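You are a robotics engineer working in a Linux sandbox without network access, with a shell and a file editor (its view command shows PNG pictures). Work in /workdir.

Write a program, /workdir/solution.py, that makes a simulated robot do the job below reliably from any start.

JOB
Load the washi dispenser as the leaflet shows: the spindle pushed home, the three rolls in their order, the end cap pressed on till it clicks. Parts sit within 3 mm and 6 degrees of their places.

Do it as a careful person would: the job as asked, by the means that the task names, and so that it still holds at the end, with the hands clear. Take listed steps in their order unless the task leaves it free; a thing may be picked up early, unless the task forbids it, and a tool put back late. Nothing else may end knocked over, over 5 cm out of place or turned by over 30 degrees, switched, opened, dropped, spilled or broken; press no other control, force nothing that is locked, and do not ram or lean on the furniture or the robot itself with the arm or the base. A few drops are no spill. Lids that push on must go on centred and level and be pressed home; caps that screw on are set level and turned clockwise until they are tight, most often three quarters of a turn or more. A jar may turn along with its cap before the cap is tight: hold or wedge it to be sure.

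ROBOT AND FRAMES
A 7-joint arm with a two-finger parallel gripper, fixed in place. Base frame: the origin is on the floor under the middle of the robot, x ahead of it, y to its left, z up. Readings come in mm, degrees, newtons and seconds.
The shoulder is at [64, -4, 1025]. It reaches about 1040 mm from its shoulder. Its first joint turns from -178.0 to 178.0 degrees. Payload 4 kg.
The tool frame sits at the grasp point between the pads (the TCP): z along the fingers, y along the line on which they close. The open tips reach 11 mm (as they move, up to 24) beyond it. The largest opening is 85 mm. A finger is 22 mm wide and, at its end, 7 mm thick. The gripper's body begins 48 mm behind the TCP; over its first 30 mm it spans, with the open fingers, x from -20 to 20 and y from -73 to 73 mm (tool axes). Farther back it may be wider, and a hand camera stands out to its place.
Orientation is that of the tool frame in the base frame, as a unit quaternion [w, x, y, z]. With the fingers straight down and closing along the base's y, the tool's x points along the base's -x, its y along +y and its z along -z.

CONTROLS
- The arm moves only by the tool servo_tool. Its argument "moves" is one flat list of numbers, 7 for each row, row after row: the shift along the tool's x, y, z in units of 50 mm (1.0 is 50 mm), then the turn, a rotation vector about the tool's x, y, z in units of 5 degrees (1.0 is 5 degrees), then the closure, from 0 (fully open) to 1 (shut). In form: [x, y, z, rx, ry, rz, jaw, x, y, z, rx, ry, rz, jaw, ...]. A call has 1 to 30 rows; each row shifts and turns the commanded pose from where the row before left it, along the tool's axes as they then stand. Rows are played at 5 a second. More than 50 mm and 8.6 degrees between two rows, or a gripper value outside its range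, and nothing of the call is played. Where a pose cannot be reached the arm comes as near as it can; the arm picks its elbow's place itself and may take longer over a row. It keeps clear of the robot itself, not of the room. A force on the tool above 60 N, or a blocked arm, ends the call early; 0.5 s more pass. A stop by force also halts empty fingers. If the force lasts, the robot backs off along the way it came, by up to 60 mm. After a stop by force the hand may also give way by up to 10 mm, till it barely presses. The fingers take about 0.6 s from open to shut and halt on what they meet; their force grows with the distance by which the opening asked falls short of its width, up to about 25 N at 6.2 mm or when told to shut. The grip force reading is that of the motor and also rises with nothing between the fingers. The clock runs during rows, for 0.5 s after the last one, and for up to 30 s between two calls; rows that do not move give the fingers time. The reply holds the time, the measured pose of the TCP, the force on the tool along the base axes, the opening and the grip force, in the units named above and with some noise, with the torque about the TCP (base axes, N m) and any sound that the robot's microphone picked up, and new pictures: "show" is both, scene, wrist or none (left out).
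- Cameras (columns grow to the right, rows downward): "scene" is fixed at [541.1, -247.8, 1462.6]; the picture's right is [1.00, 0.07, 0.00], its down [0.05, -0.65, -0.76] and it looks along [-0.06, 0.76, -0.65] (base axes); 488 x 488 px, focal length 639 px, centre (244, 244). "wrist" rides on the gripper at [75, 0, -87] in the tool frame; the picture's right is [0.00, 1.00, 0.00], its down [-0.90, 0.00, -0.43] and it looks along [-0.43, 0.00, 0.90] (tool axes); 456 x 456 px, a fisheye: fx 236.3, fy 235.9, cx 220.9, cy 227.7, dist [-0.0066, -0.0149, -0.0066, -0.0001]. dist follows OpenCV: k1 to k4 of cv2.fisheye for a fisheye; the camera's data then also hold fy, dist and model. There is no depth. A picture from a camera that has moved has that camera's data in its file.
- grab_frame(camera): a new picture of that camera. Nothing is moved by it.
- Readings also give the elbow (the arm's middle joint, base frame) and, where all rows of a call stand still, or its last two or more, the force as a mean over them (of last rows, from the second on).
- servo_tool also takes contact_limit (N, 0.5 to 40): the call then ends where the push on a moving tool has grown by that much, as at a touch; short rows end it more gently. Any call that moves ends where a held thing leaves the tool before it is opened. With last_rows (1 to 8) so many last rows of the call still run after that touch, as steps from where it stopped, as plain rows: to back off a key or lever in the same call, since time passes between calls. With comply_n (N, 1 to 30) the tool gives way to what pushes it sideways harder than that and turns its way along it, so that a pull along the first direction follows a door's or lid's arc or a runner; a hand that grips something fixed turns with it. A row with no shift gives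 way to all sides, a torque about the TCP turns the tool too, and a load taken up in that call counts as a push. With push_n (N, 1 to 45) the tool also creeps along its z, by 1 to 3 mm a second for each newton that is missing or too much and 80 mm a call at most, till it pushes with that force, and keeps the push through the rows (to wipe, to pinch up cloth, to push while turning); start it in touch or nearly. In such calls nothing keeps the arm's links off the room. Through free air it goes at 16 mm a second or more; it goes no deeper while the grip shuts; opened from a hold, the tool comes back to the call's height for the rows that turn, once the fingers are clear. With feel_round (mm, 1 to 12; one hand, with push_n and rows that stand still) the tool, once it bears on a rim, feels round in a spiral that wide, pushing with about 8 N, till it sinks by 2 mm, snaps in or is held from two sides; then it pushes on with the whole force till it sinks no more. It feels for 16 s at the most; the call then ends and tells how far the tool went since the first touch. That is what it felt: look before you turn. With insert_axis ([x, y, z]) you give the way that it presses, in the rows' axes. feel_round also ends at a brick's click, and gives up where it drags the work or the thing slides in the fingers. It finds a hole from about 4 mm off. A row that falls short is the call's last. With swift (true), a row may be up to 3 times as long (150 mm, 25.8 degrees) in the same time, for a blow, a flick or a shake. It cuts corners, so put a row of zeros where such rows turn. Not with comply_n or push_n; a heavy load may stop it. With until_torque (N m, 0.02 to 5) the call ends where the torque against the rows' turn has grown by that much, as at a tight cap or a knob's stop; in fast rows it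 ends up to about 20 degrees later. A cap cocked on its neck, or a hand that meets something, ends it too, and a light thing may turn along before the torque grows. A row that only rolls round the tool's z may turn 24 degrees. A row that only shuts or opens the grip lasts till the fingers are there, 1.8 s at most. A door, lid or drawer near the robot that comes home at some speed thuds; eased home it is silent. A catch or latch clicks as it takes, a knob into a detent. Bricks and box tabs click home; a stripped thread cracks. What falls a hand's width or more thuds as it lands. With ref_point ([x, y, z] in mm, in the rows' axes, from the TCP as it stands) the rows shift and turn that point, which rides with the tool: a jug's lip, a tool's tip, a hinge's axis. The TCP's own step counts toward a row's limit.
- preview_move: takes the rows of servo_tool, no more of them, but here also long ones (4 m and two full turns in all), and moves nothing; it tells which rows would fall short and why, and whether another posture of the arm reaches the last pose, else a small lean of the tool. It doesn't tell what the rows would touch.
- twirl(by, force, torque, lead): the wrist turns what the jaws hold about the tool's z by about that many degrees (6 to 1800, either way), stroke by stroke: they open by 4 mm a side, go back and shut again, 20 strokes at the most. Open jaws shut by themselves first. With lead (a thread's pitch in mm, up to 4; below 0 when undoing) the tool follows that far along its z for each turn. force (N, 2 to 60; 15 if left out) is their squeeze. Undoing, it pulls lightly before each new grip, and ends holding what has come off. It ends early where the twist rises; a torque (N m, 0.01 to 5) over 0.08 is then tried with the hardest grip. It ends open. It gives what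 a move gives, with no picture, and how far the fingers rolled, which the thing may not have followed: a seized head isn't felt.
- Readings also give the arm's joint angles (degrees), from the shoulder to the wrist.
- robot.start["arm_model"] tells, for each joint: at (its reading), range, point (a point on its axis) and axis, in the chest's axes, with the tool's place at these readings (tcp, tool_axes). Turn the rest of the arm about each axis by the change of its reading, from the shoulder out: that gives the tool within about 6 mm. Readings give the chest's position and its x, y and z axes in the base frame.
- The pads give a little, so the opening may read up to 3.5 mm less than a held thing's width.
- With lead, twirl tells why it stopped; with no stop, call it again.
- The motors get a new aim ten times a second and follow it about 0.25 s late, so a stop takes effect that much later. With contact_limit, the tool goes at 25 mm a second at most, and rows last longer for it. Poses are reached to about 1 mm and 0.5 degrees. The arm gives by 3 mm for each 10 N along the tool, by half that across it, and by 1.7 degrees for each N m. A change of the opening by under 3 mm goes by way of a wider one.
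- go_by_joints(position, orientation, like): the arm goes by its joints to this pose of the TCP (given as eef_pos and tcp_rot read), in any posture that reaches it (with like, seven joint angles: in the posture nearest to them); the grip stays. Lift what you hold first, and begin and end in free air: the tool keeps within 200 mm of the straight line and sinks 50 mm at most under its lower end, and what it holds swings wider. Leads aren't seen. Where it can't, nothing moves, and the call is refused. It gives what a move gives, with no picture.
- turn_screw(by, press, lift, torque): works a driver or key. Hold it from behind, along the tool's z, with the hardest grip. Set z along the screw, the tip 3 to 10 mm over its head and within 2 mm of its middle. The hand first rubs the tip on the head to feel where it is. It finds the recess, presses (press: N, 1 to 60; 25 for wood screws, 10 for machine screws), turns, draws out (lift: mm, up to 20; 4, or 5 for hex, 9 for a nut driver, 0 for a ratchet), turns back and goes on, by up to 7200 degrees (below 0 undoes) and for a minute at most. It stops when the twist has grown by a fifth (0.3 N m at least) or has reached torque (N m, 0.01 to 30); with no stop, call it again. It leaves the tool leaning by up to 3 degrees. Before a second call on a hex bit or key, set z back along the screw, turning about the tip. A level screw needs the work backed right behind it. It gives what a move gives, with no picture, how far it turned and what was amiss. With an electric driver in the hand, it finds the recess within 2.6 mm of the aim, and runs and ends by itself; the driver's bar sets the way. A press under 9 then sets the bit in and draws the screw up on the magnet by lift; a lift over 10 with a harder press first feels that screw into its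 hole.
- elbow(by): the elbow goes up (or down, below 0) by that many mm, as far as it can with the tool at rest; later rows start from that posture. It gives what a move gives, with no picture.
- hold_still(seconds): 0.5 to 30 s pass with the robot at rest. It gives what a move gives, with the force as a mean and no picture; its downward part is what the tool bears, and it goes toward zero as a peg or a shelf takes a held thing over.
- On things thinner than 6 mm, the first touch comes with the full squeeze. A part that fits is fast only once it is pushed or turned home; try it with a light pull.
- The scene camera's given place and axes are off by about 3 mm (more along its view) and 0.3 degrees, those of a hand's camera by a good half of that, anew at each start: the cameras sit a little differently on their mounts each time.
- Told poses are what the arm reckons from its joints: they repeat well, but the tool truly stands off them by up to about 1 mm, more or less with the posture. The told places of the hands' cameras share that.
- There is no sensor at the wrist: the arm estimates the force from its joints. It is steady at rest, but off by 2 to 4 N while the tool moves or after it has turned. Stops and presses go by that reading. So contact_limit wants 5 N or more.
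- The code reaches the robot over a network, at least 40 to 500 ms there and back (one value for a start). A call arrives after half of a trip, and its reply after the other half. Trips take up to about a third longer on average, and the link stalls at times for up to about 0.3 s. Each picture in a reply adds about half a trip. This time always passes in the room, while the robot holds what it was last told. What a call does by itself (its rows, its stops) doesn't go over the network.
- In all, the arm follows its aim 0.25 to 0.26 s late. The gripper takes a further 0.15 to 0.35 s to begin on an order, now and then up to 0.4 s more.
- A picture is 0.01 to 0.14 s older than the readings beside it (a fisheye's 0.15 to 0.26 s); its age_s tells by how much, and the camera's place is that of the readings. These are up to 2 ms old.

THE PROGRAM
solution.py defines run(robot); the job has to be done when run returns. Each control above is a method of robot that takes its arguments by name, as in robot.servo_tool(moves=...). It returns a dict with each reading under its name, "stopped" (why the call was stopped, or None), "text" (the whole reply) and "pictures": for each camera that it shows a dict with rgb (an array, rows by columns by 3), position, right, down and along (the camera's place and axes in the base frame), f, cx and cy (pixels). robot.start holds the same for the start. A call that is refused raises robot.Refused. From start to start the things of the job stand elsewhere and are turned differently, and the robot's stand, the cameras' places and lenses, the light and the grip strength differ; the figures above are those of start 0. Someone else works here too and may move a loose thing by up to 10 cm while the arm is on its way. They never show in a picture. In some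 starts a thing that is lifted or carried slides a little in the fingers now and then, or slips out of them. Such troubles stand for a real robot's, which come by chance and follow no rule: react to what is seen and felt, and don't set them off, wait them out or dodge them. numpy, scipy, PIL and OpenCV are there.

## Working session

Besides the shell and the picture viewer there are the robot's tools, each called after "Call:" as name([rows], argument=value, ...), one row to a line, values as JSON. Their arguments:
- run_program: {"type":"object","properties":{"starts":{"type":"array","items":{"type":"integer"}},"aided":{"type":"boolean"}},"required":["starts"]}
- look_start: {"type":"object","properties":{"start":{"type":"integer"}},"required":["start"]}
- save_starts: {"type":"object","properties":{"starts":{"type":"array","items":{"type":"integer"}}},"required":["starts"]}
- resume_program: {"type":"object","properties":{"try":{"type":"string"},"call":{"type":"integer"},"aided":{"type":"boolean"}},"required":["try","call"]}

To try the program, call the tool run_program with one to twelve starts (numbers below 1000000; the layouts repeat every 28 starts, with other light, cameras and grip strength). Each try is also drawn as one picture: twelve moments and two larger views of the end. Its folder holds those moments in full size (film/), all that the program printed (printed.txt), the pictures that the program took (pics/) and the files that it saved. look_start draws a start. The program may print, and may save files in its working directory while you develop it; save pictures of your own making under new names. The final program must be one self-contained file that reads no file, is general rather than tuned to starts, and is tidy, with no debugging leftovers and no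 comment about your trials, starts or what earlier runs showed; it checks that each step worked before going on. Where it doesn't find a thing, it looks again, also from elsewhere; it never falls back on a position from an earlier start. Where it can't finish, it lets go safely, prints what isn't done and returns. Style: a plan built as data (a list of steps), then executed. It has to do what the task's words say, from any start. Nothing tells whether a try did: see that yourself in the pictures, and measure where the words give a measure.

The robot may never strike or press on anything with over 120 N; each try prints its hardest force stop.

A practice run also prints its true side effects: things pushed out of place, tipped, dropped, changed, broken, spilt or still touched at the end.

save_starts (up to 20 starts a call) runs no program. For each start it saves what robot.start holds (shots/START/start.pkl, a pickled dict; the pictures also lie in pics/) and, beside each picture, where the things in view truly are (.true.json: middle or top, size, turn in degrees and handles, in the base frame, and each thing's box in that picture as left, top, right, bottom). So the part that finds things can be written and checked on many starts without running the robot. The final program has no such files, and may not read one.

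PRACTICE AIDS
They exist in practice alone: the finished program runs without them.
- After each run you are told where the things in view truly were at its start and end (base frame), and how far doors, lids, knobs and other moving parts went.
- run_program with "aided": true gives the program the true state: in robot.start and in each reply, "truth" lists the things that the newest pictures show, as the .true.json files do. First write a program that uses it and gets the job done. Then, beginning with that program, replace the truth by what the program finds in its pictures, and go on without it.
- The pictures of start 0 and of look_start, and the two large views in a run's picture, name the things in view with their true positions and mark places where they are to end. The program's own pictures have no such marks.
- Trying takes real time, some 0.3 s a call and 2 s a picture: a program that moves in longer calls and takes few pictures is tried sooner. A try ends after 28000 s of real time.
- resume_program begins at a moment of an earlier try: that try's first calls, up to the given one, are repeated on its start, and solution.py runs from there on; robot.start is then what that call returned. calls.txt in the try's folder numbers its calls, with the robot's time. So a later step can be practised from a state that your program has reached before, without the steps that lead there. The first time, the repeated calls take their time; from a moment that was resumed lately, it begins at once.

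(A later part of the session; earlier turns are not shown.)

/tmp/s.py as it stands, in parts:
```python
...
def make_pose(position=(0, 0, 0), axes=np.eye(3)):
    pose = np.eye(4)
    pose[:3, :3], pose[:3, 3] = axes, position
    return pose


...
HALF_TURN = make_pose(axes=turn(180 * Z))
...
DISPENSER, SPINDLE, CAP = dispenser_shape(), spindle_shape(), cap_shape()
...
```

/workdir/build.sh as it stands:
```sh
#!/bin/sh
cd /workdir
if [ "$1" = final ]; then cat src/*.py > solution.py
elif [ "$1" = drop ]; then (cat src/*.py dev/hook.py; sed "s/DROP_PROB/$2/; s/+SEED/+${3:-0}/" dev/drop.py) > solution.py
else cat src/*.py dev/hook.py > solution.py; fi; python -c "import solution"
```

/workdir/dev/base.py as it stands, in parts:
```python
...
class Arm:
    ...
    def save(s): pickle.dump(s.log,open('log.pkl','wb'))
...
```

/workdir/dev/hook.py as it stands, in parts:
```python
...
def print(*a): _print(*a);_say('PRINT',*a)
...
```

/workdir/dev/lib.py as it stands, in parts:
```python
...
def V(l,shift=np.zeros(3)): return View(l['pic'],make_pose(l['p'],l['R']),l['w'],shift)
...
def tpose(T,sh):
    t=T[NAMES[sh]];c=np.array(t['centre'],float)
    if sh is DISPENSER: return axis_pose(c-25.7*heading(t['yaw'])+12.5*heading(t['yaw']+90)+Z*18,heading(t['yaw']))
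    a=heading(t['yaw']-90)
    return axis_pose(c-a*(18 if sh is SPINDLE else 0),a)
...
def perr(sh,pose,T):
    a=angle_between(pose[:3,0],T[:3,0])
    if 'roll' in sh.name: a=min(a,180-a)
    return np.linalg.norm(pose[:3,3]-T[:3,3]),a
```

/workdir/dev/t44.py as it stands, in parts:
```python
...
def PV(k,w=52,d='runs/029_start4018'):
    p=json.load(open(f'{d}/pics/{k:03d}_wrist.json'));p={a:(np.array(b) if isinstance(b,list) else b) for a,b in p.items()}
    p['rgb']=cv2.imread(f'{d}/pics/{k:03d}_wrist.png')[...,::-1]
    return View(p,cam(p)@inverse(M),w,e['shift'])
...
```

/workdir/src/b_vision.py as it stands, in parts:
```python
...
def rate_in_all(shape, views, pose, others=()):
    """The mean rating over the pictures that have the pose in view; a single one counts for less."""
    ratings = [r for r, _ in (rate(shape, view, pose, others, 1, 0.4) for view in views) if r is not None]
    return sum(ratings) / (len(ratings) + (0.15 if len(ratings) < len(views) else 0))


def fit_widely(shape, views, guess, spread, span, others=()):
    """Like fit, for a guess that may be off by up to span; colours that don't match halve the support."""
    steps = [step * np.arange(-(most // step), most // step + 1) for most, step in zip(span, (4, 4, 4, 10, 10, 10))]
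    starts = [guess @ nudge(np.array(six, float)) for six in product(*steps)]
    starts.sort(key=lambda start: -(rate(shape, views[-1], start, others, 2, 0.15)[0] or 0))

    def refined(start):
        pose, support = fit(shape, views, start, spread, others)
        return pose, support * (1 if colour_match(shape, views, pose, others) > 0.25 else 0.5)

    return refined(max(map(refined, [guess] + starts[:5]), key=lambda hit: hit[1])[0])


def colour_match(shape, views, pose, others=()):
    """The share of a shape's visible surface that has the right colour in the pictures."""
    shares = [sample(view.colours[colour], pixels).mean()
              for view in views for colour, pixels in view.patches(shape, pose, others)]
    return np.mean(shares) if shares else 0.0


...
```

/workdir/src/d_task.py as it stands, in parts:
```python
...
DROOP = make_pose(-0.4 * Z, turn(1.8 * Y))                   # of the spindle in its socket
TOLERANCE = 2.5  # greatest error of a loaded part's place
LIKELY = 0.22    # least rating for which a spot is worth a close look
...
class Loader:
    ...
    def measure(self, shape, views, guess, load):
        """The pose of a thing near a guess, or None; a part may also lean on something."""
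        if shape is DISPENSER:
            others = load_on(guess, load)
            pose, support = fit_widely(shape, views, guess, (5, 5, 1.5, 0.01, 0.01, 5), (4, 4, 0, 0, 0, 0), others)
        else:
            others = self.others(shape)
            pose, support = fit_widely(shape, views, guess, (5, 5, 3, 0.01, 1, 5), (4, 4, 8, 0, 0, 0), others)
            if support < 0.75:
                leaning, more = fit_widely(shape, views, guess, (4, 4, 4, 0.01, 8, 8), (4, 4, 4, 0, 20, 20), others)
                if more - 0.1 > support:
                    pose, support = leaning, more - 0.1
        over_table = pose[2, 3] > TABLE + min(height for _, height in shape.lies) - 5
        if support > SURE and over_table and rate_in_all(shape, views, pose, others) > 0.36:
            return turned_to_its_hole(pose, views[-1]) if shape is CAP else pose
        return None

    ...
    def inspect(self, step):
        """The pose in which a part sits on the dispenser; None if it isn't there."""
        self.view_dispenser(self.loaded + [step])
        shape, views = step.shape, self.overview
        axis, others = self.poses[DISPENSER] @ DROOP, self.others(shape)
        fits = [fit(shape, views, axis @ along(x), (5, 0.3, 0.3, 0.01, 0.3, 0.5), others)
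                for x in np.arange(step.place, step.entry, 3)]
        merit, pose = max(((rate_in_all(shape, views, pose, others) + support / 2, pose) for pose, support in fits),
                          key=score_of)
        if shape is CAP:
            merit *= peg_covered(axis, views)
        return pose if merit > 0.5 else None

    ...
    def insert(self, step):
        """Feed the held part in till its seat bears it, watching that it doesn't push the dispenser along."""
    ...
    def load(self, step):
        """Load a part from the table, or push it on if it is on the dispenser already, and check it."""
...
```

```bash
cd /workdir && python - <<'E'
def sub(f,a,b):
    t=open(f).read(); assert t.count(a)==1,(f,a); open(f,'w').write(t.replace(a,b))
sub('src/b_vision.py','''def fit_widely(''','''def best_fit(shape, views, fits, others):
    """The fit (pose, support) that matches the pictures best: its merit, pose and support."""
    return max(((rate_in_all(shape, views, pose, others) + support / 2, pose, support) for pose, support in fits),
               key=lambda hit: hit[0])


def fit_widely(''')
sub('src/d_task.py','''            pose, support = fit_widely(shape, views, guess, (5, 5, 3, 0.01, 1, 5), (4, 4, 8, 0, 0, 0), others)
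            if support < 0.75:
                leaning, more = fit_widely(shape, views, guess, (4, 4, 4, 0.01, 8, 8), (4, 4, 4, 0, 20, 20), others)
                if more - 0.1 > support:
                    pose, support = leaning, more - 0.1
''','''            ways = [guess, guess @ END_FOR_END] if shape is SPINDLE else [guess]
            _, pose, support = best_fit(shape, views, [fit_loose(shape, views, way, others) for way in ways], others)
''')
sub('src/d_task.py','''"""The pose of a thing near a guess, or None; a part may also lean on something."""''','''"""The pose of a thing near a guess, or None; the spindle may also lie the other way round."""''')
sub('src/b_vision.py','''def colour_match(''','''def fit_loose(shape, views, guess, others):
    """Like fit_widely, for a loose part: it keeps its tilt, unless it clearly leans on something."""
    pose, support = fit_widely(shape, views, guess, (5, 5, 3, 0.01, 1, 5), (4, 4, 8, 0, 0, 0), others)
    if support < 0.75:
        leaning, more = fit_widely(shape, views, guess, (4, 4, 4, 0.01, 8, 8), (4, 4, 4, 0, 20, 20), others)
        if more - 0.1 > support:
            return leaning, more - 0.1
    return pose, support


def colour_match(''')
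sub('src/d_task.py','''        merit, pose = max(((rate_in_all(shape, views, pose, others) + support / 2, pose) for pose, support in fits),
                          key=score_of)
''','''        merit, pose, _ = best_fit(shape, views, fits, others)
''')
sub('src/d_task.py','''TOLERANCE = 2.5 ''','''END_FOR_END = make_pose(46 * X) @ HALF_TURN                  # the spindle, reversed about its middle
TOLERANCE = 2.5 ''')
E
awk 'length>120' src/*.py; cat > dev/t51.py <<'E'
import sys,time;sys.path.insert(0,'dev')
from t44 import *
from multiprocessing import Pool
def meas(v,g):
    ld=Loader.__new__(Loader);ld.poses={};return ld.measure(SPINDLE,[v],g,())
def job(f):
    out=[]
    for e in pickle.load(open(f,'rb')):
        if e['tag']=='pick' and e['n']==0 and not e['held'] and 'spindle' in e['poses']:
            v=V(e,e['shift']);g=e['poses']['spindle'];p=meas(v,g)
            out.append((f[5:18],round(v.tool[2,3]),None if p is None else bool(p[:3,0]@g[:3,0]>0)))
    return out
if __name__=='__main__':
    true=tpose({'wooden spindle':dict(centre=(833,207,760),yaw=11)},SPINDLE)
    t=time.process_time()
    print([(k,*(np.round(perr(SPINDLE,p,true),1).tolist() if (p:=meas(PV(k,38,'runs/036_start5029'),true@END_FOR_END)) is not None else [None])) for k in (20,23,25,29,31,34,47,50,52,55)],'cpu each %.1f'%((time.process_time()-t)/10))
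    fs=[f for f in sorted(glob.glob('runs/*/log.pkl')) if int(f[5:8])>=22]
    with Pool(2) as p: A=[x for o in p.map(job,fs) for x in o]
    print(len(A),[a for a in A if a[2] is not True])
E
python dev/t51.py; grep -E "spindle" runs/035_start4010/dev.txt | head -8 | cut -c1-130
```

```text
[(20, 2.3, 0.7), (23, 2.7, 0.6), (25, 3.8, 0.6), (29, 2.9, 0.5), (31, 2.3, 0.7), (34, 2.8, 0.7), (47, 2.6, 0.6), (50, 2.0, 0.6), (52, 2.3, 0.5), (55, 2.5, 0.4)] cpu each 1.3
117 [('026_start3030', 875, None), ('026_start3030', 876, None), ('035_start4010', 874, None), ('035_start4010', 874, False)]
 23.5 #3 search spindle 0.50[811 124 754] 0.49[807 125 760] 0.48[802 126 768]
 41.8 INSPECT spindle False true [338.4 209.1 -38. ] q [ 11.  34. -28.  99.  20.  52.  65.]
 49.0 #6 measure spindle 1 [807.2 125.  758. ] yaw -51.1 moved 5.8 sup 0.54 rate 0.56 col 1.00
 49.0 #6 measure spindle 1 [807.7 125.8 753. ] yaw -52.7 moved 3.5 sup 0.56 rate 0.55 col 1.00
 49.0 #6 search spindle 0.57[807 125 758] 0.54[808 125 755] 0.46[666  91 750]
 49.0 #6 measure spindle 1 [807.1 125.  758.2] yaw -51.1 moved 0.2 sup 0.54 rate 0.56 col 1.00
 49.0 #6 measure spindle 1 [807.6 125.8 753.3] yaw -52.6 moved 5.0 sup 0.57 rate 0.55 col 1.00
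 49.0 #6 measure spindle 1 [807.1 125.  758.2] yaw -51.1 moved 3.4 sup 0.55 rate 0.56 col 1.00
```

```bash
cd /workdir && ./build.sh final && cp solution.py final_candidate_3.py && wc -l solution.py && awk 'length>120' solution.py | wc -l && grep -c -E "pickle|truth|_say|open\(" solution.py
```

```text
1406 solution.py
0
0
```

Call:
run_program(starts=[6026,6027,6028,6029,6030,6031,6032,6033,6034,6035,6036,6037])

```text
start 6026: the program ran to its end; ended at 326 s after 191 calls; force stops 0; side effects: none; picture: runs/037_start6026/film.png
truly, at the start (base frame, mm): washi dispenser middle [483.0, 323.0, 780.0], turned -67.0 degrees; wooden spindle middle [820.0, 111.0, 760.0], turned 40.0 degrees; pink washi roll middle [595.0, 243.0, 767.0], turned -138.0 degrees; green washi roll middle [675.0, 80.0, 767.0], turned 47.0 degrees; purple washi roll middle [635.0, 117.0, 767.0], turned 47.0 degrees; end cap middle [630.0, 201.0, 767.0], turned 41.0 degrees; purple bead middle [363.0, 425.0, 757.0], turned -45.0 degrees; gold spacer middle [330.0, 457.0, 754.0], turned -45.0 degrees; knurled end knob middle [402.0, 465.0, 758.0], turned -135.0 degrees; heart bead middle [298.0, 490.0, 760.0], turned -45.0 degrees; green bead middle [370.0, 497.0, 757.0], turned -45.0 degrees; bead board middle [350.0, 477.0, 748.0], turned -45.0 degrees; leaflet middle [687.0, 398.0, 883.0], turned -48.0 degrees; gold spacer middle [337.0, 530.0, 754.0], turned -45.0 degrees; roll rest middle [612.0, 222.0, 745.0], turned -48.0 degrees
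truly, at the end (base frame, mm): washi dispenser middle [481.0, 323.0, 780.0], turned -66.0 degrees; pink washi roll middle [486.0, 343.0, 797.0], turned -163.0 degrees; green washi roll middle [492.0, 330.0, 796.0], turned 55.0 degrees; purple washi roll middle [498.0, 316.0, 795.0], turned 56.0 degrees; end cap middle [505.0, 300.0, 796.0], turned -169.0 degrees; roll rest middle [613.0, 222.0, 745.0], turned -49.0 degrees; purple bead middle [363.0, 425.0, 757.0], turned -45.0 degrees; leaflet middle [687.0, 398.0, 883.0], turned -48.0 degrees; knurled end knob middle [402.0, 465.0, 758.0], turned -135.0 degrees; roll rest middle [654.0, 97.0, 745.0], turned -43.0 degrees; gold spacer middle [330.0, 457.0, 754.0], turned -45.0 degrees; bead board middle [350.0, 477.0, 748.0], turned -45.0 degrees; green bead middle [370.0, 497.0, 757.0], turned -45.0 degrees; heart bead middle [298.0, 490.0, 760.0], turned -45.0 degrees; spindle rest middle [824.0, 107.0, 745.0], turned -50.0 degrees
The dispenser is loaded.

start 6027: the program ran to its end; ended at 356 s after 181 calls; force stops 0; side effects: none; picture: runs/037_start6027/film.png
truly, at the start (base frame, mm): washi dispenser middle [438.0, 378.0, 780.0], turned 104.0 degrees; wooden spindle middle [694.0, 68.0, 760.0], turned 35.0 degrees; pink washi roll middle [536.0, 280.0, 767.0], turned -135.0 degrees; green washi roll middle [544.0, 140.0, 767.0], turned 62.0 degrees; purple washi roll middle [496.0, 165.0, 767.0], turned 62.0 degrees; end cap middle [573.0, 240.0, 767.0], turned 44.0 degrees; roll rest middle [520.0, 153.0, 745.0], turned -28.0 degrees; roll rest middle [554.0, 260.0, 745.0], turned -45.0 degrees; spindle rest middle [698.0, 63.0, 745.0], turned -55.0 degrees; leaflet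 middle [603.0, 462.0, 883.0], turned -45.0 degrees
truly, at the end (base frame, mm): washi dispenser middle [438.0, 374.0, 780.0], turned 106.0 degrees; wooden spindle middle [427.0, 364.0, 797.0], turned -91.0 degrees; pink washi roll middle [430.0, 354.0, 797.0], turned -154.0 degrees; green washi roll middle [426.0, 369.0, 796.0], turned -93.0 degrees; purple washi roll middle [422.0, 383.0, 795.0], turned -48.0 degrees; end cap middle [417.0, 400.0, 796.0], turned -143.0 degrees; purple bead middle [257.0, 460.0, 757.0], turned -45.0 degrees; roll rest middle [554.0, 259.0, 745.0], turned -45.0 degrees; knurled end knob middle [296.0, 500.0, 758.0], turned -135.0 degrees; roll rest middle [520.0, 153.0, 745.0], turned -29.0 degrees; leaflet middle [603.0, 462.0, 883.0], turned -45.0 degrees; gold spacer middle [224.0, 493.0, 754.0], turned -45.0 degrees; green bead middle [264.0, 533.0, 757.0], turned -45.0 degrees; bead board middle [244.0, 513.0, 748.0], turned -45.0 degrees; heart bead middle [192.0, 525.0, 760.0], turned -45.0 degrees; gold spacer middle [231.0, 565.0, 754.0], turned -45.0 degrees
The dispenser is loaded.

start 6028: the program ran to its end; ended at 339 s after 179 calls; force stops 0; side effects: none; picture: runs/037_start6028/film.png
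truly, at the start (base frame, mm): washi dispenser middle [406.0, 490.0, 780.0], turned 142.0 degrees; wooden spindle middle [770.0, 187.0, 760.0], turned 68.0 degrees; pink washi roll middle [616.0, 357.0, 767.0], turned -136.0 degrees; green washi roll middle [624.0, 197.0, 767.0], turned 43.0 degrees; purple washi roll middle [586.0, 237.0, 767.0], turned 43.0 degrees; end cap middle [652.0, 317.0, 767.0], turned 44.0 degrees; roll rest middle [606.0, 218.0, 745.0], turned -47.0 degrees; roll rest middle [634.0, 337.0, 745.0], turned -46.0 degrees
truly, at the end (base frame, mm): washi dispenser middle [406.0, 490.0, 780.0], turned 142.0 degrees; wooden spindle middle [404.0, 476.0, 797.0], turned 46.0 degrees; pink washi roll middle [412.0, 470.0, 797.0], turned -87.0 degrees; green washi roll middle [400.0, 479.0, 796.0], turned 27.0 degrees; purple washi roll middle [388.0, 489.0, 796.0], turned 15.0 degrees; end cap middle [374.0, 499.0, 796.0], turned 28.0 degrees; purple bead middle [292.0, 566.0, 757.0], turned -45.0 degrees; knurled end knob middle [332.0, 606.0, 758.0], turned -135.0 degrees; bead board middle [279.0, 619.0, 748.0], turned -45.0 degrees; green bead middle [299.0, 639.0, 757.0], turned -45.0 degrees; gold spacer middle [266.0, 671.0, 754.0], turned -45.0 degrees; marble pen holder middle [184.0, 735.0, 762.0], turned -45.0 degrees; leaflet middle [667.0, 522.0, 883.0], turned -45.0 degrees; leaflet middle [328.0, 879.0, 883.0], turned -45.0 degrees; roll rest middle [635.0, 338.0, 745.0], turned -47.0 degrees; roll rest middle [604.0, 217.0, 745.0], turned -47.0 degrees
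The dispenser is loaded.

start 6029: the program ran to its end; ended at 330 s after 189 calls; force stops 0; side effects: none; picture: runs/037_start6029/film.png
truly, at the start (base frame, mm): washi dispenser middle [551.0, 379.0, 780.0], turned 130.0 degrees; wooden spindle middle [757.0, 169.0, 760.0], turned 22.0 degrees; pink washi roll middle [661.0, 335.0, 767.0], turned -141.0 degrees; green washi roll middle [607.0, 198.0, 767.0], turned 43.0 degrees; purple washi roll middle [570.0, 238.0, 767.0], turned 43.0 degrees; end cap middle [694.0, 291.0, 767.0], turned 39.0 degrees; roll rest middle [589.0, 219.0, 745.0], turned -47.0 degrees; roll rest middle [677.0, 313.0, 745.0], turned -51.0 degrees; leaflet middle [656.0, 527.0, 883.0], turned -42.0 degrees
truly, at the end (base frame, mm): washi dispenser middle [552.0, 376.0, 780.0], turned 132.0 degrees; wooden spindle middle [547.0, 363.0, 797.0], turned 25.0 degrees; pink washi roll middle [554.0, 356.0, 797.0], turned -19.0 degrees; green washi roll middle [544.0, 367.0, 796.0], turned 35.0 degrees; purple washi roll middle [534.0, 379.0, 795.0], turned 25.0 degrees; end cap middle [522.0, 392.0, 796.0], turned -68.0 degrees; roll rest middle [590.0, 219.0, 745.0], turned -47.0 degrees; roll rest middle [678.0, 313.0, 745.0], turned -51.0 degrees; leaflet middle [656.0, 527.0, 883.0], turned -42.0 degrees; spindle rest middle [760.0, 164.0, 745.0], turned -67.0 degrees; purple bead middle [292.0, 566.0, 757.0], turned -45.0 degrees; knurled end knob middle [332.0, 606.0, 758.0], turned -135.0 degrees
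The dispenser is loaded.

start 6030: the program ran to its end; ended at 383 s after 199 calls; force stops 0; side effects: none; picture: runs/037_start6030/film.png
truly, at the start (base frame, mm): washi dispenser middle [505.0, 293.0, 780.0], turned 82.0 degrees; wooden spindle middle [675.0, 41.0, 760.0], turned 57.0 degrees; pink washi roll middle [638.0, 235.0, 767.0], turned -128.0 degrees; green washi roll middle [615.0, 168.0, 767.0], turned 46.0 degrees; purple washi roll middle [576.0, 206.0, 767.0], turned 46.0 degrees; end cap middle [680.0, 200.0, 767.0], turned 51.0 degrees; spindle rest middle [680.0, 38.0, 745.0], turned -33.0 degrees; roll rest middle [596.0, 188.0, 745.0], turned -44.0 degrees; roll rest middle [659.0, 217.0, 745.0], turned -38.0 degrees; leaflet middle [645.0, 454.0, 883.0], turned -47.0 degrees
truly, at the end (base frame, mm): washi dispenser middle [504.0, 291.0, 780.0], turned 83.0 degrees; wooden spindle middle [491.0, 286.0, 797.0], turned -171.0 degrees; pink washi roll middle [490.0, 276.0, 796.0], turned -172.0 degrees; green washi roll middle [492.0, 291.0, 796.0], turned -16.0 degrees; purple washi roll middle [494.0, 306.0, 796.0], turned -66.0 degrees; end cap middle [496.0, 323.0, 796.0], turned -30.0 degrees; roll rest middle [595.0, 186.0, 745.0], turned -44.0 degrees; leaflet middle [645.0, 454.0, 883.0], turned -47.0 degrees; roll rest middle [658.0, 216.0, 745.0], turned -38.0 degrees; purple bead middle [292.0, 496.0, 757.0], turned -45.0 degrees; knurled end knob middle [332.0, 535.0, 758.0], turned -135.0 degrees; gold spacer middle [259.0, 528.0, 754.0], turned -45.0 degrees; bead board middle [279.0, 548.0, 748.0], turned -45.0 degrees; green bead middle [299.0, 568.0, 757.0], turned -45.0 degrees; spindle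 rest middle [680.0, 38.0, 745.0], turned -33.0 degrees; heart bead middle [227.0, 561.0, 760.0], turned -45.0 degrees
pink roll: it is 2.8 mm off its place
The dispenser is loaded.

start 6031: the program ran to its end; ended at 295 s after 187 calls; force stops 0; side effects: none; picture: runs/037_start6031/film.png
truly, at the start (base frame, mm): washi dispenser middle [478.0, 278.0, 780.0], turned 15.0 degrees; wooden spindle middle [745.0, -37.0, 760.0], turned 37.0 degrees; pink washi roll middle [669.0, 182.0, 767.0], turned -132.0 degrees; green washi roll middle [655.0, 91.0, 767.0], turned 43.0 degrees; purple washi roll middle [618.0, 131.0, 767.0], turned 43.0 degrees; end cap middle [709.0, 144.0, 767.0], turned 48.0 degrees; heart bead middle [262.0, 455.0, 760.0], turned -45.0 degrees; gold spacer middle [295.0, 422.0, 754.0], turned -45.0 degrees; purple bead middle [327.0, 390.0, 757.0], turned -45.0 degrees; green bead middle [334.0, 462.0, 757.0], turned -45.0 degrees; bead board middle [315.0, 442.0, 748.0], turned -45.0 degrees; knurled end knob middle [367.0, 429.0, 758.0], turned -135.0 degrees; gold spacer middle [302.0, 494.0, 754.0], turned -45.0 degrees; marble pen holder middle [219.0, 559.0, 762.0], turned -45.0 degrees; leaflet middle [363.0, 703.0, 883.0], turned -45.0 degrees
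truly, at the end (base frame, mm): washi dispenser middle [473.0, 277.0, 780.0], turned 16.0 degrees; pink washi roll middle [454.0, 285.0, 797.0], turned -97.0 degrees; green washi roll middle [468.0, 288.0, 796.0], turned -120.0 degrees; purple washi roll middle [483.0, 292.0, 796.0], turned -155.0 degrees; end cap middle [500.0, 297.0, 796.0], turned 157.0 degrees; leaflet middle [673.0, 363.0, 883.0], turned -45.0 degrees; roll rest middle [689.0, 163.0, 745.0], turned -42.0 degrees; roll rest middle [637.0, 111.0, 745.0], turned -47.0 degrees; knurled end knob middle [367.0, 429.0, 758.0], turned -135.0 degrees; purple bead middle [327.0, 390.0, 757.0], turned -45.0 degrees; green bead middle [334.0, 462.0, 757.0], turned -45.0 degrees; gold spacer middle [295.0, 422.0, 754.0], turned -45.0 degrees; bead board middle [315.0, 442.0, 748.0], turned -45.0 degrees; spindle rest middle [748.0, -42.0, 745.0], turned -53.0 degrees; gold spacer middle [302.0, 494.0, 754.0], turned -45.0 degrees; heart bead middle [262.0, 455.0, 760.0], turned -45.0 degrees
The dispenser is loaded.

start 6032: the program ran to its end; ended at 315 s after 182 calls; force stops 0; side effects: none; picture: runs/037_start6032/film.png
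truly, at the start (base frame, mm): washi dispenser middle [400.0, 428.0, 780.0], turned 129.0 degrees; wooden spindle middle [716.0, 84.0, 760.0], turned 38.0 degrees; pink washi roll middle [590.0, 299.0, 767.0], turned -110.0 degrees; green washi roll middle [530.0, 185.0, 767.0], turned 31.0 degrees; purple washi roll middle [502.0, 232.0, 767.0], turned 31.0 degrees; end cap middle [641.0, 278.0, 767.0], turned 69.0 degrees; heart bead middle [227.0, 561.0, 760.0], turned -45.0 degrees; purple bead middle [292.0, 496.0, 757.0], turned -45.0 degrees; bead board middle [279.0, 548.0, 748.0], turned -45.0 degrees; marble pen holder middle [184.0, 665.0, 762.0], turned -45.0 degrees; green bead middle [299.0, 568.0, 757.0], turned -45.0 degrees; knurled end knob middle [332.0, 535.0, 758.0], turned -135.0 degrees; pen barrel middle [59.0, 768.0, 761.0], turned 135.0 degrees
truly, at the end (base frame, mm): washi dispenser middle [379.0, 378.0, 780.0], turned 128.0 degrees; wooden spindle middle [373.0, 365.0, 797.0], turned -6.0 degrees; pink washi roll middle [379.0, 357.0, 797.0], turned -102.0 degrees; green washi roll middle [370.0, 369.0, 796.0], turned -4.0 degrees; purple washi roll middle [361.0, 381.0, 795.0], turned -3.0 degrees; end cap middle [350.0, 395.0, 796.0], turned 13.0 degrees; roll rest middle [515.0, 208.0, 745.0], turned -59.0 degrees; purple bead middle [292.0, 496.0, 757.0], turned -45.0 degrees; knurled end knob middle [332.0, 535.0, 758.0], turned -135.0 degrees; gold spacer middle [259.0, 528.0, 754.0], turned -45.0 degrees; bead board middle [279.0, 548.0, 748.0], turned -45.0 degrees; roll rest middle [615.0, 287.0, 745.0], turned -20.0 degrees; green bead middle [299.0, 568.0, 757.0], turned -45.0 degrees; heart bead middle [227.0, 561.0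, 760.0], turned -45.0 degrees; leaflet middle [648.0, 464.0, 883.0], turned -50.0 degrees; gold spacer middle [266.0, 600.0, 754.0], turned -45.0 degrees
The dispenser is loaded.

start 6033: the program ran to its end; ended at 394 s after 226 calls; force stops 0; side effects: none; picture: runs/037_start6033/film.png
truly, at the start (base frame, mm): washi dispenser middle [398.0, 432.0, 780.0], turned -97.0 degrees; wooden spindle middle [685.0, 122.0, 760.0], turned 22.0 degrees; pink washi roll middle [580.0, 307.0, 767.0], turned -113.0 degrees; green washi roll middle [547.0, 167.0, 767.0], turned 36.0 degrees; purple washi roll middle [514.0, 212.0, 767.0], turned 36.0 degrees; end cap middle [630.0, 284.0, 767.0], turned 67.0 degrees; thick catalogue middle [697.0, -380.0, 896.0], turned -135.0 degrees; spindle rest middle [688.0, 117.0, 745.0], turned -68.0 degrees; roll rest middle [531.0, 190.0, 745.0], turned -54.0 degrees; thick catalogue middle [661.0, -416.0, 896.0], turned -135.0 degrees
truly, at the end (base frame, mm): washi dispenser middle [398.0, 432.0, 780.0], turned -97.0 degrees; wooden spindle middle [411.0, 437.0, 797.0], turned 8.0 degrees; pink washi roll middle [412.0, 447.0, 796.0], turned 8.0 degrees; green washi roll middle [410.0, 432.0, 796.0], turned 8.0 degrees; purple washi roll middle [408.0, 417.0, 796.0], turned -2.0 degrees; end cap middle [406.0, 399.0, 796.0], turned 36.0 degrees; knurled end knob middle [296.0, 571.0, 758.0], turned -135.0 degrees; purple bead middle [257.0, 531.0, 757.0], turned -45.0 degrees; green bead middle [264.0, 603.0, 757.0], turned -45.0 degrees; gold spacer middle [224.0, 564.0, 754.0], turned -45.0 degrees; bead board middle [244.0, 583.0, 748.0], turned -45.0 degrees; heart bead middle [192.0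, 596.0, 760.0], turned -45.0 degrees; gold spacer middle [231.0, 636.0, 754.0], turned -45.0 degrees; leaflet middle [600.0, 489.0, 883.0], turned -45.0 degrees; marble pen holder middle [148.0, 700.0, 762.0], turned -45.0 degrees; leaflet middle [292.0, 844.0, 883.0], turned -45.0 degrees
purple roll: the arm did not get there (stopped in row 15: the held thing left the tool; the commanded pose is now the measured one)
The dispenser is loaded.

start 6034: the program ran to its end; ended at 300 s after 177 calls; force stops 0; side effects: none; picture: runs/037_start6034/film.png
truly, at the start (base frame, mm): washi dispenser middle [512.0, 471.0, 780.0], turned 150.0 degrees; wooden spindle middle [728.0, 153.0, 760.0], turned 83.0 degrees; pink washi roll middle [636.0, 445.0, 767.0], turned -128.0 degrees; green washi roll middle [677.0, 279.0, 767.0], turned 47.0 degrees; purple washi roll middle [637.0, 316.0, 767.0], turned 47.0 degrees; end cap middle [679.0, 410.0, 767.0], turned 52.0 degrees; diary middle [700.0, -313.0, 1180.0], turned -135.0 degrees; diary middle [674.0, -340.0, 1181.0], turned -135.0 degrees; spindle rest middle [734.0, 153.0, 745.0], turned -7.0 degrees; diary middle [648.0, -367.0, 1188.0], turned -135.0 degrees
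truly, at the end (base frame, mm): washi dispenser middle [512.0, 471.0, 780.0], turned 150.0 degrees; pink washi roll middle [521.0, 452.0, 797.0], turned -111.0 degrees; green washi roll middle [508.0, 459.0, 796.0], turned 47.0 degrees; purple washi roll middle [495.0, 466.0, 796.0], turned 45.0 degrees; end cap middle [479.0, 475.0, 796.0], turned 54.0 degrees; purple bead middle [327.0, 602.0, 757.0], turned -45.0 degrees; knurled end knob middle [367.0, 641.0, 758.0], turned -135.0 degrees; gold spacer middle [295.0, 634.0, 754.0], turned -45.0 degrees; bead board middle [315.0, 654.0, 748.0], turned -45.0 degrees; green bead middle [334.0, 674.0, 757.0], turned -45.0 degrees; roll rest middle [657.0, 427.0, 745.0], turned -38.0 degrees; leaflet middle [677.0, 591.0, 883.0], turned -45.0 degrees; heart bead middle [262.0, 667.0, 760.0], turned -45.0 degrees; gold spacer middle [302.0, 706.0, 754.0], turned -45.0 degrees; roll rest middle [659.0, 299.0, 745.0], turned -43.0 degrees; marble pen holder middle [219.0, 771.0, 762.0], turned -45.0 degrees
The dispenser is loaded.

start 6035: the program ran to its end; ended at 399 s after 208 calls; force stops 0; side effects: none; picture: runs/037_start6035/film.png
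truly, at the start (base frame, mm): washi dispenser middle [435.0, 496.0, 780.0], turned -168.0 degrees; wooden spindle middle [647.0, 161.0, 760.0], turned 34.0 degrees; pink washi roll middle [585.0, 419.0, 767.0], turned -144.0 degrees; green washi roll middle [534.0, 305.0, 767.0], turned 21.0 degrees; purple washi roll middle [515.0, 357.0, 767.0], turned 21.0 degrees; end cap middle [616.0, 373.0, 767.0], turned 35.0 degrees; diary middle [664.0, -348.0, 1180.0], turned -135.0 degrees; diary middle [639.0, -376.0, 1181.0], turned -135.0 degrees; diary middle [613.0, -402.0, 1188.0], turned -135.0 degrees
truly, at the end (base frame, mm): washi dispenser middle [435.0, 496.0, 780.0], turned -168.0 degrees; wooden spindle middle [444.0, 485.0, 797.0], turned -64.0 degrees; pink washi roll middle [454.0, 487.0, 797.0], turned -67.0 degrees; green washi roll middle [440.0, 484.0, 796.0], turned 96.0 degrees; purple washi roll middle [425.0, 481.0, 796.0], turned 93.0 degrees; end cap middle [408.0, 477.0, 796.0], turned 85.0 degrees; roll rest middle [526.0, 332.0, 745.0], turned -69.0 degrees; purple bead middle [292.0, 566.0, 757.0], turned -45.0 degrees; knurled end knob middle [332.0, 606.0, 758.0], turned -135.0 degrees; roll rest middle [601.0, 396.0, 745.0], turned -55.0 degrees; gold spacer middle [259.0, 599.0, 754.0], turned -45.0 degrees; bead board middle [279.0, 619.0, 748.0], turned -45.0 degrees; leaflet middle [650.0, 529.0, 883.0], turned -42.0 degrees; green bead middle [299.0, 639.0, 757.0], turned -45.0 degrees; heart bead middle [227.0, 631.0, 760.0], turned -45.0 degrees; gold spacer middle [266.0, 671.0, 754.0], turned -45.0 degrees
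The dispenser is loaded.

start 6036: the program ran to its end; ended at 299 s after 180 calls; force stops 0; side effects: none; picture: runs/037_start6036/film.png
truly, at the start (base frame, mm): washi dispenser middle [399.0, 429.0, 780.0], turned 1.0 degrees; wooden spindle middle [617.0, 97.0, 760.0], turned 75.0 degrees; pink washi roll middle [577.0, 314.0, 767.0], turned -122.0 degrees; green washi roll middle [560.0, 212.0, 767.0], turned 34.0 degrees; purple washi roll middle [529.0, 258.0, 767.0], turned 34.0 degrees; end cap middle [623.0, 284.0, 767.0], turned 58.0 degrees; spindle rest middle [623.0, 96.0, 745.0], turned -15.0 degrees; thick catalogue middle [697.0, -380.0, 896.0], turned -135.0 degrees; thick catalogue middle [661.0, -416.0, 896.0], turned -135.0 degrees; roll rest middle [546.0, 236.0, 745.0], turned -56.0 degrees
truly, at the end (base frame, mm): washi dispenser middle [398.0, 429.0, 780.0], turned 2.0 degrees; wooden spindle middle [391.0, 441.0, 797.0], turned 101.0 degrees; pink washi roll middle [381.0, 441.0, 797.0], turned -96.0 degrees; green washi roll middle [396.0, 442.0, 796.0], turned 159.0 degrees; purple washi roll middle [411.0, 442.0, 796.0], turned 124.0 degrees; end cap middle [429.0, 443.0, 796.0], turned -137.0 degrees; leaflet middle [619.0, 483.0, 883.0], turned -50.0 degrees; roll rest middle [599.0, 298.0, 745.0], turned -32.0 degrees; roll rest middle [544.0, 235.0, 745.0], turned -56.0 degrees; knurled end knob middle [296.0, 571.0, 758.0], turned -135.0 degrees; purple bead middle [257.0, 531.0, 757.0], turned -45.0 degrees; green bead middle [264.0, 603.0, 757.0], turned -45.0 degrees; spindle rest middle [623.0, 96.0, 745.0], turned -15.0 degrees; gold spacer middle [224.0, 564.0, 754.0], turned -45.0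 degrees; bead board middle [244.0, 583.0, 748.0], turned -45.0 degrees; heart bead middle [192.0, 596.0, 760.0], turned -45.0 degrees
The dispenser is loaded.

start 6037: the program ran to its end; ended at 303 s after 173 calls; force stops 0; side effects: none; picture: runs/037_start6037/film.png
truly, at the start (base frame, mm): washi dispenser middle [509.0, 368.0, 780.0], turned 6.0 degrees; wooden spindle middle [833.0, 207.0, 760.0], turned 11.0 degrees; pink washi roll middle [600.0, 288.0, 767.0], turned -110.0 degrees; green washi roll middle [589.0, 134.0, 767.0], turned 10.0 degrees; purple washi roll middle [579.0, 188.0, 767.0], turned 10.0 degrees; end cap middle [651.0, 268.0, 767.0], turned 70.0 degrees; purple bead middle [292.0, 496.0, 757.0], turned -45.0 degrees; knurled end knob middle [332.0, 535.0, 758.0], turned -135.0 degrees; gold spacer middle [259.0, 528.0, 754.0], turned -45.0 degrees; bead board middle [279.0, 548.0, 748.0], turned -45.0 degrees; green bead middle [299.0, 568.0, 757.0], turned -45.0 degrees; heart bead middle [227.0, 561.0, 760.0], turned -45.0 degrees; gold spacer middle [266.0, 600.0, 754.0], turned -45.0 degrees; leaflet middle [675.0, 451.0, 883.0], turned -46.0 degrees; roll rest middle [626.0, 278.0, 745.0], turned -20.0 degrees; roll rest middle [585.0, 161.0, 745.0], turned -80.0 degrees
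truly, at the end (base frame, mm): washi dispenser middle [508.0, 368.0, 780.0], turned 7.0 degrees; pink washi roll middle [489.0, 378.0, 797.0], turned -89.0 degrees; green washi roll middle [504.0, 380.0, 796.0], turned 105.0 degrees; purple washi roll middle [519.0, 382.0, 796.0], turned 111.0 degrees; end cap middle [537.0, 384.0, 796.0], turned -93.0 degrees; leaflet middle [675.0, 451.0, 883.0], turned -46.0 degrees; roll rest middle [625.0, 277.0, 745.0], turned -20.0 degrees; roll rest middle [582.0, 161.0, 745.0], turned -80.0 degrees; spindle rest middle [834.0, 202.0, 745.0], turned -79.0 degrees; knurled end knob middle [332.0, 535.0, 758.0], turned -135.0 degrees; purple bead middle [292.0, 496.0, 757.0], turned -45.0 degrees; green bead middle [299.0, 568.0, 757.0], turned -45.0 degrees; bead board middle [279.0, 548.0, 748.0], turned -45.0 degrees; gold spacer middle [259.0, 528.0, 754.0], turned -45.0 degrees
The dispenser is loaded.
```

```bash
cd /workdir && cmp solution.py final_candidate_3.py && echo same && wc -l solution.py && ls runs | tail -14 && ls runs/037_start6032 && cat /tmp/chk.py && cat runs/037_start6032/printed.txt && echo ---- && cat runs/037_start6033/printed.txt
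```

```text
same
1406 solution.py
036_start5036
036_start5037
037_start6026
037_start6027
037_start6028
037_start6029
037_start6030
037_start6031
037_start6032
037_start6033
037_start6034
037_start6035
037_start6036
037_start6037
calls.txt
film
film.png
pics
printed.txt
solution.py
import numpy as np
D={4004:((399,596,77),(383,583,796),(386,597,796),(390,612,796),(393,629,796)),
4005:((413,361,63),(394,351,797),(401,365,796),(408,378,796),(416,394,796)),
4006:((459,337,-23),(449,355,797),(462,349,796),(476,343,796),(493,336,796)),
4007:((427,545,141),(432,525,797),(420,534,796),(408,543,796),(394,554,796)),
4008:((545,407,25),(524,411,797),(538,418,796),(552,424,796),(568,432,796)),
4009:((567,368,86),(554,352,797),(555,367,796),(557,382,796),(558,400,796)),
4010:((483,323,-66),(487,343,797),(494,330,796),(500,316,796),(507,300,796)),
4011:((438,378,104),(430,358,796),(426,373,796),(422,388,795),(418,405,796)),
4012:((406,490,142),(412,470,796),(400,479,796),(388,488,796),(374,499,796)),
4013:((551,379,130),(552,358,797),(542,370,796),(533,381,795),(521,395,796)),
4014:((505,291,83),(490,276,797),(492,291,796),(494,306,796),(496,323,796)),
4015:((476,278,15),(457,285,797),(472,290,796),(486,293,796),(504,298,796))}
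h=lambda a:np.array([np.cos(np.radians(a)),np.sin(np.radians(a))])
for s,(d,*ps) in D.items():
    so=np.array(d[:2])-25.7*h(d[2])+12.5*h(d[2]+90)
    print(s,[("%.1f/%.1f"%((np.array(p[:2])-so)@h(d[2]),(np.array(p[:2])-so)@h(d[2]+90))) for p in ps])
The dispenser is loaded.
----
purple roll: the arm did not get there (stopped in row 15: the held thing left the tool; the commanded pose is now the measured one)
The dispenser is loaded.
```

View /workdir/runs/037_start6032/film.png

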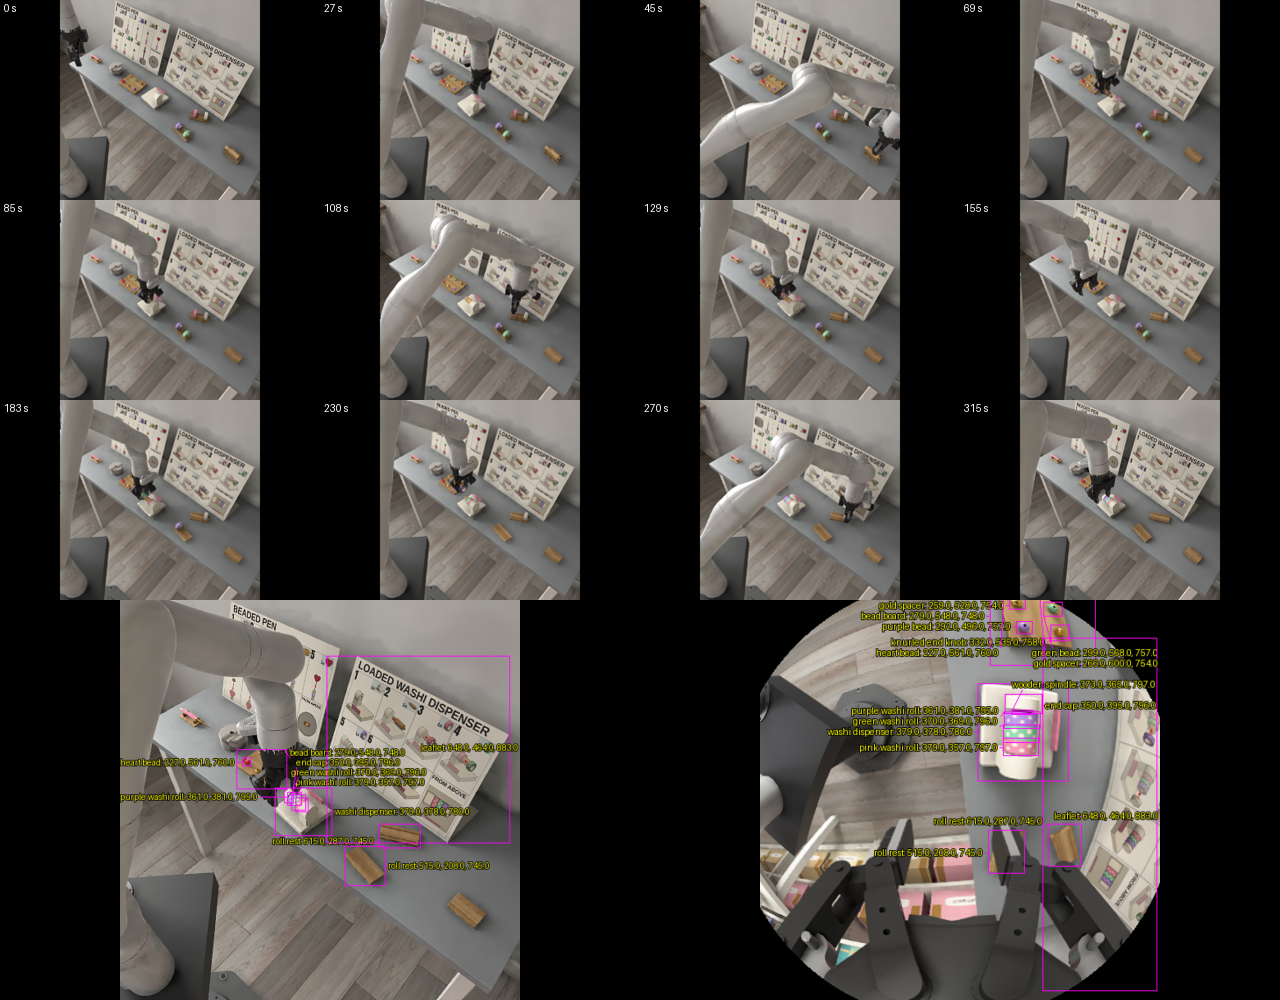

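```bash
cd /workdir && ls runs/037_start6032/film && head -20 runs/037_start6032/calls.txt | cut -c1-200 && python -c "
from PIL import Image
import glob
fs=sorted(glob.glob('runs/037_start6032/film/*'))
print(fs)
ims=[Image.open(f).convert('RGB') for f in fs if f.endswith(('png','jpg'))]
sel=[ims[i] for i in (0,1,2,5)]
W=Image.new('RGB',(1200,1200))
for k,im in enumerate(sel):
    s=im.size[0]/488
    W.paste(im.crop((int(130*s),int(150*s),int(330*s),int(350*s))).resize((600,600),Image.LANCZOS),((k%2)*600,(k//2)*600))
W.save('v/c6032.png')
"
```

```text
00_0s.png
01_27s.png
02_45s.png
03_69s.png
04_85s.png
05_108s.png
06_129s.png
07_155s.png
08_183s.png
09_230s.png
10_270s.png
11_315s.png
1 3.0 s servo_tool
2 4.0 s servo_tool
3 6.1 s servo_tool
4 7.1 s servo_tool
5 9.3 s servo_tool
6 10.3 s servo_tool
7 13.2 s servo_tool
8 14.2 s servo_tool
9 27.1 s servo_tool
10 28.1 s servo_tool
11 30.4 s servo_tool
12 31.4 s servo_tool
13 33.4 s servo_tool
14 34.4 s servo_tool
15 39.4 s servo_tool
16 40.4 s servo_tool
17 44.1 s servo_tool
18 45.1 s servo_tool
19 48.5 s servo_tool
20 49.4 s servo_tool
['runs/037_start6032/film/00_0s.png', 'runs/037_start6032/film/01_27s.png', 'runs/037_start6032/film/02_45s.png', 'runs/037_start6032/film/03_69s.png', 'runs/037_start6032/film/04_85s.png', 'runs/037_start6032/film/05_108s.png', 'runs/037_start6032/film/06_129s.png', 'runs/037_start6032/film/07_155s.png', 'runs/037_start6032/film/08_183s.png', 'runs/037_start6032/film/09_230s.png', 'runs/037_start6032/film/10_270s.png', 'runs/037_start6032/film/11_315s.png']
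```

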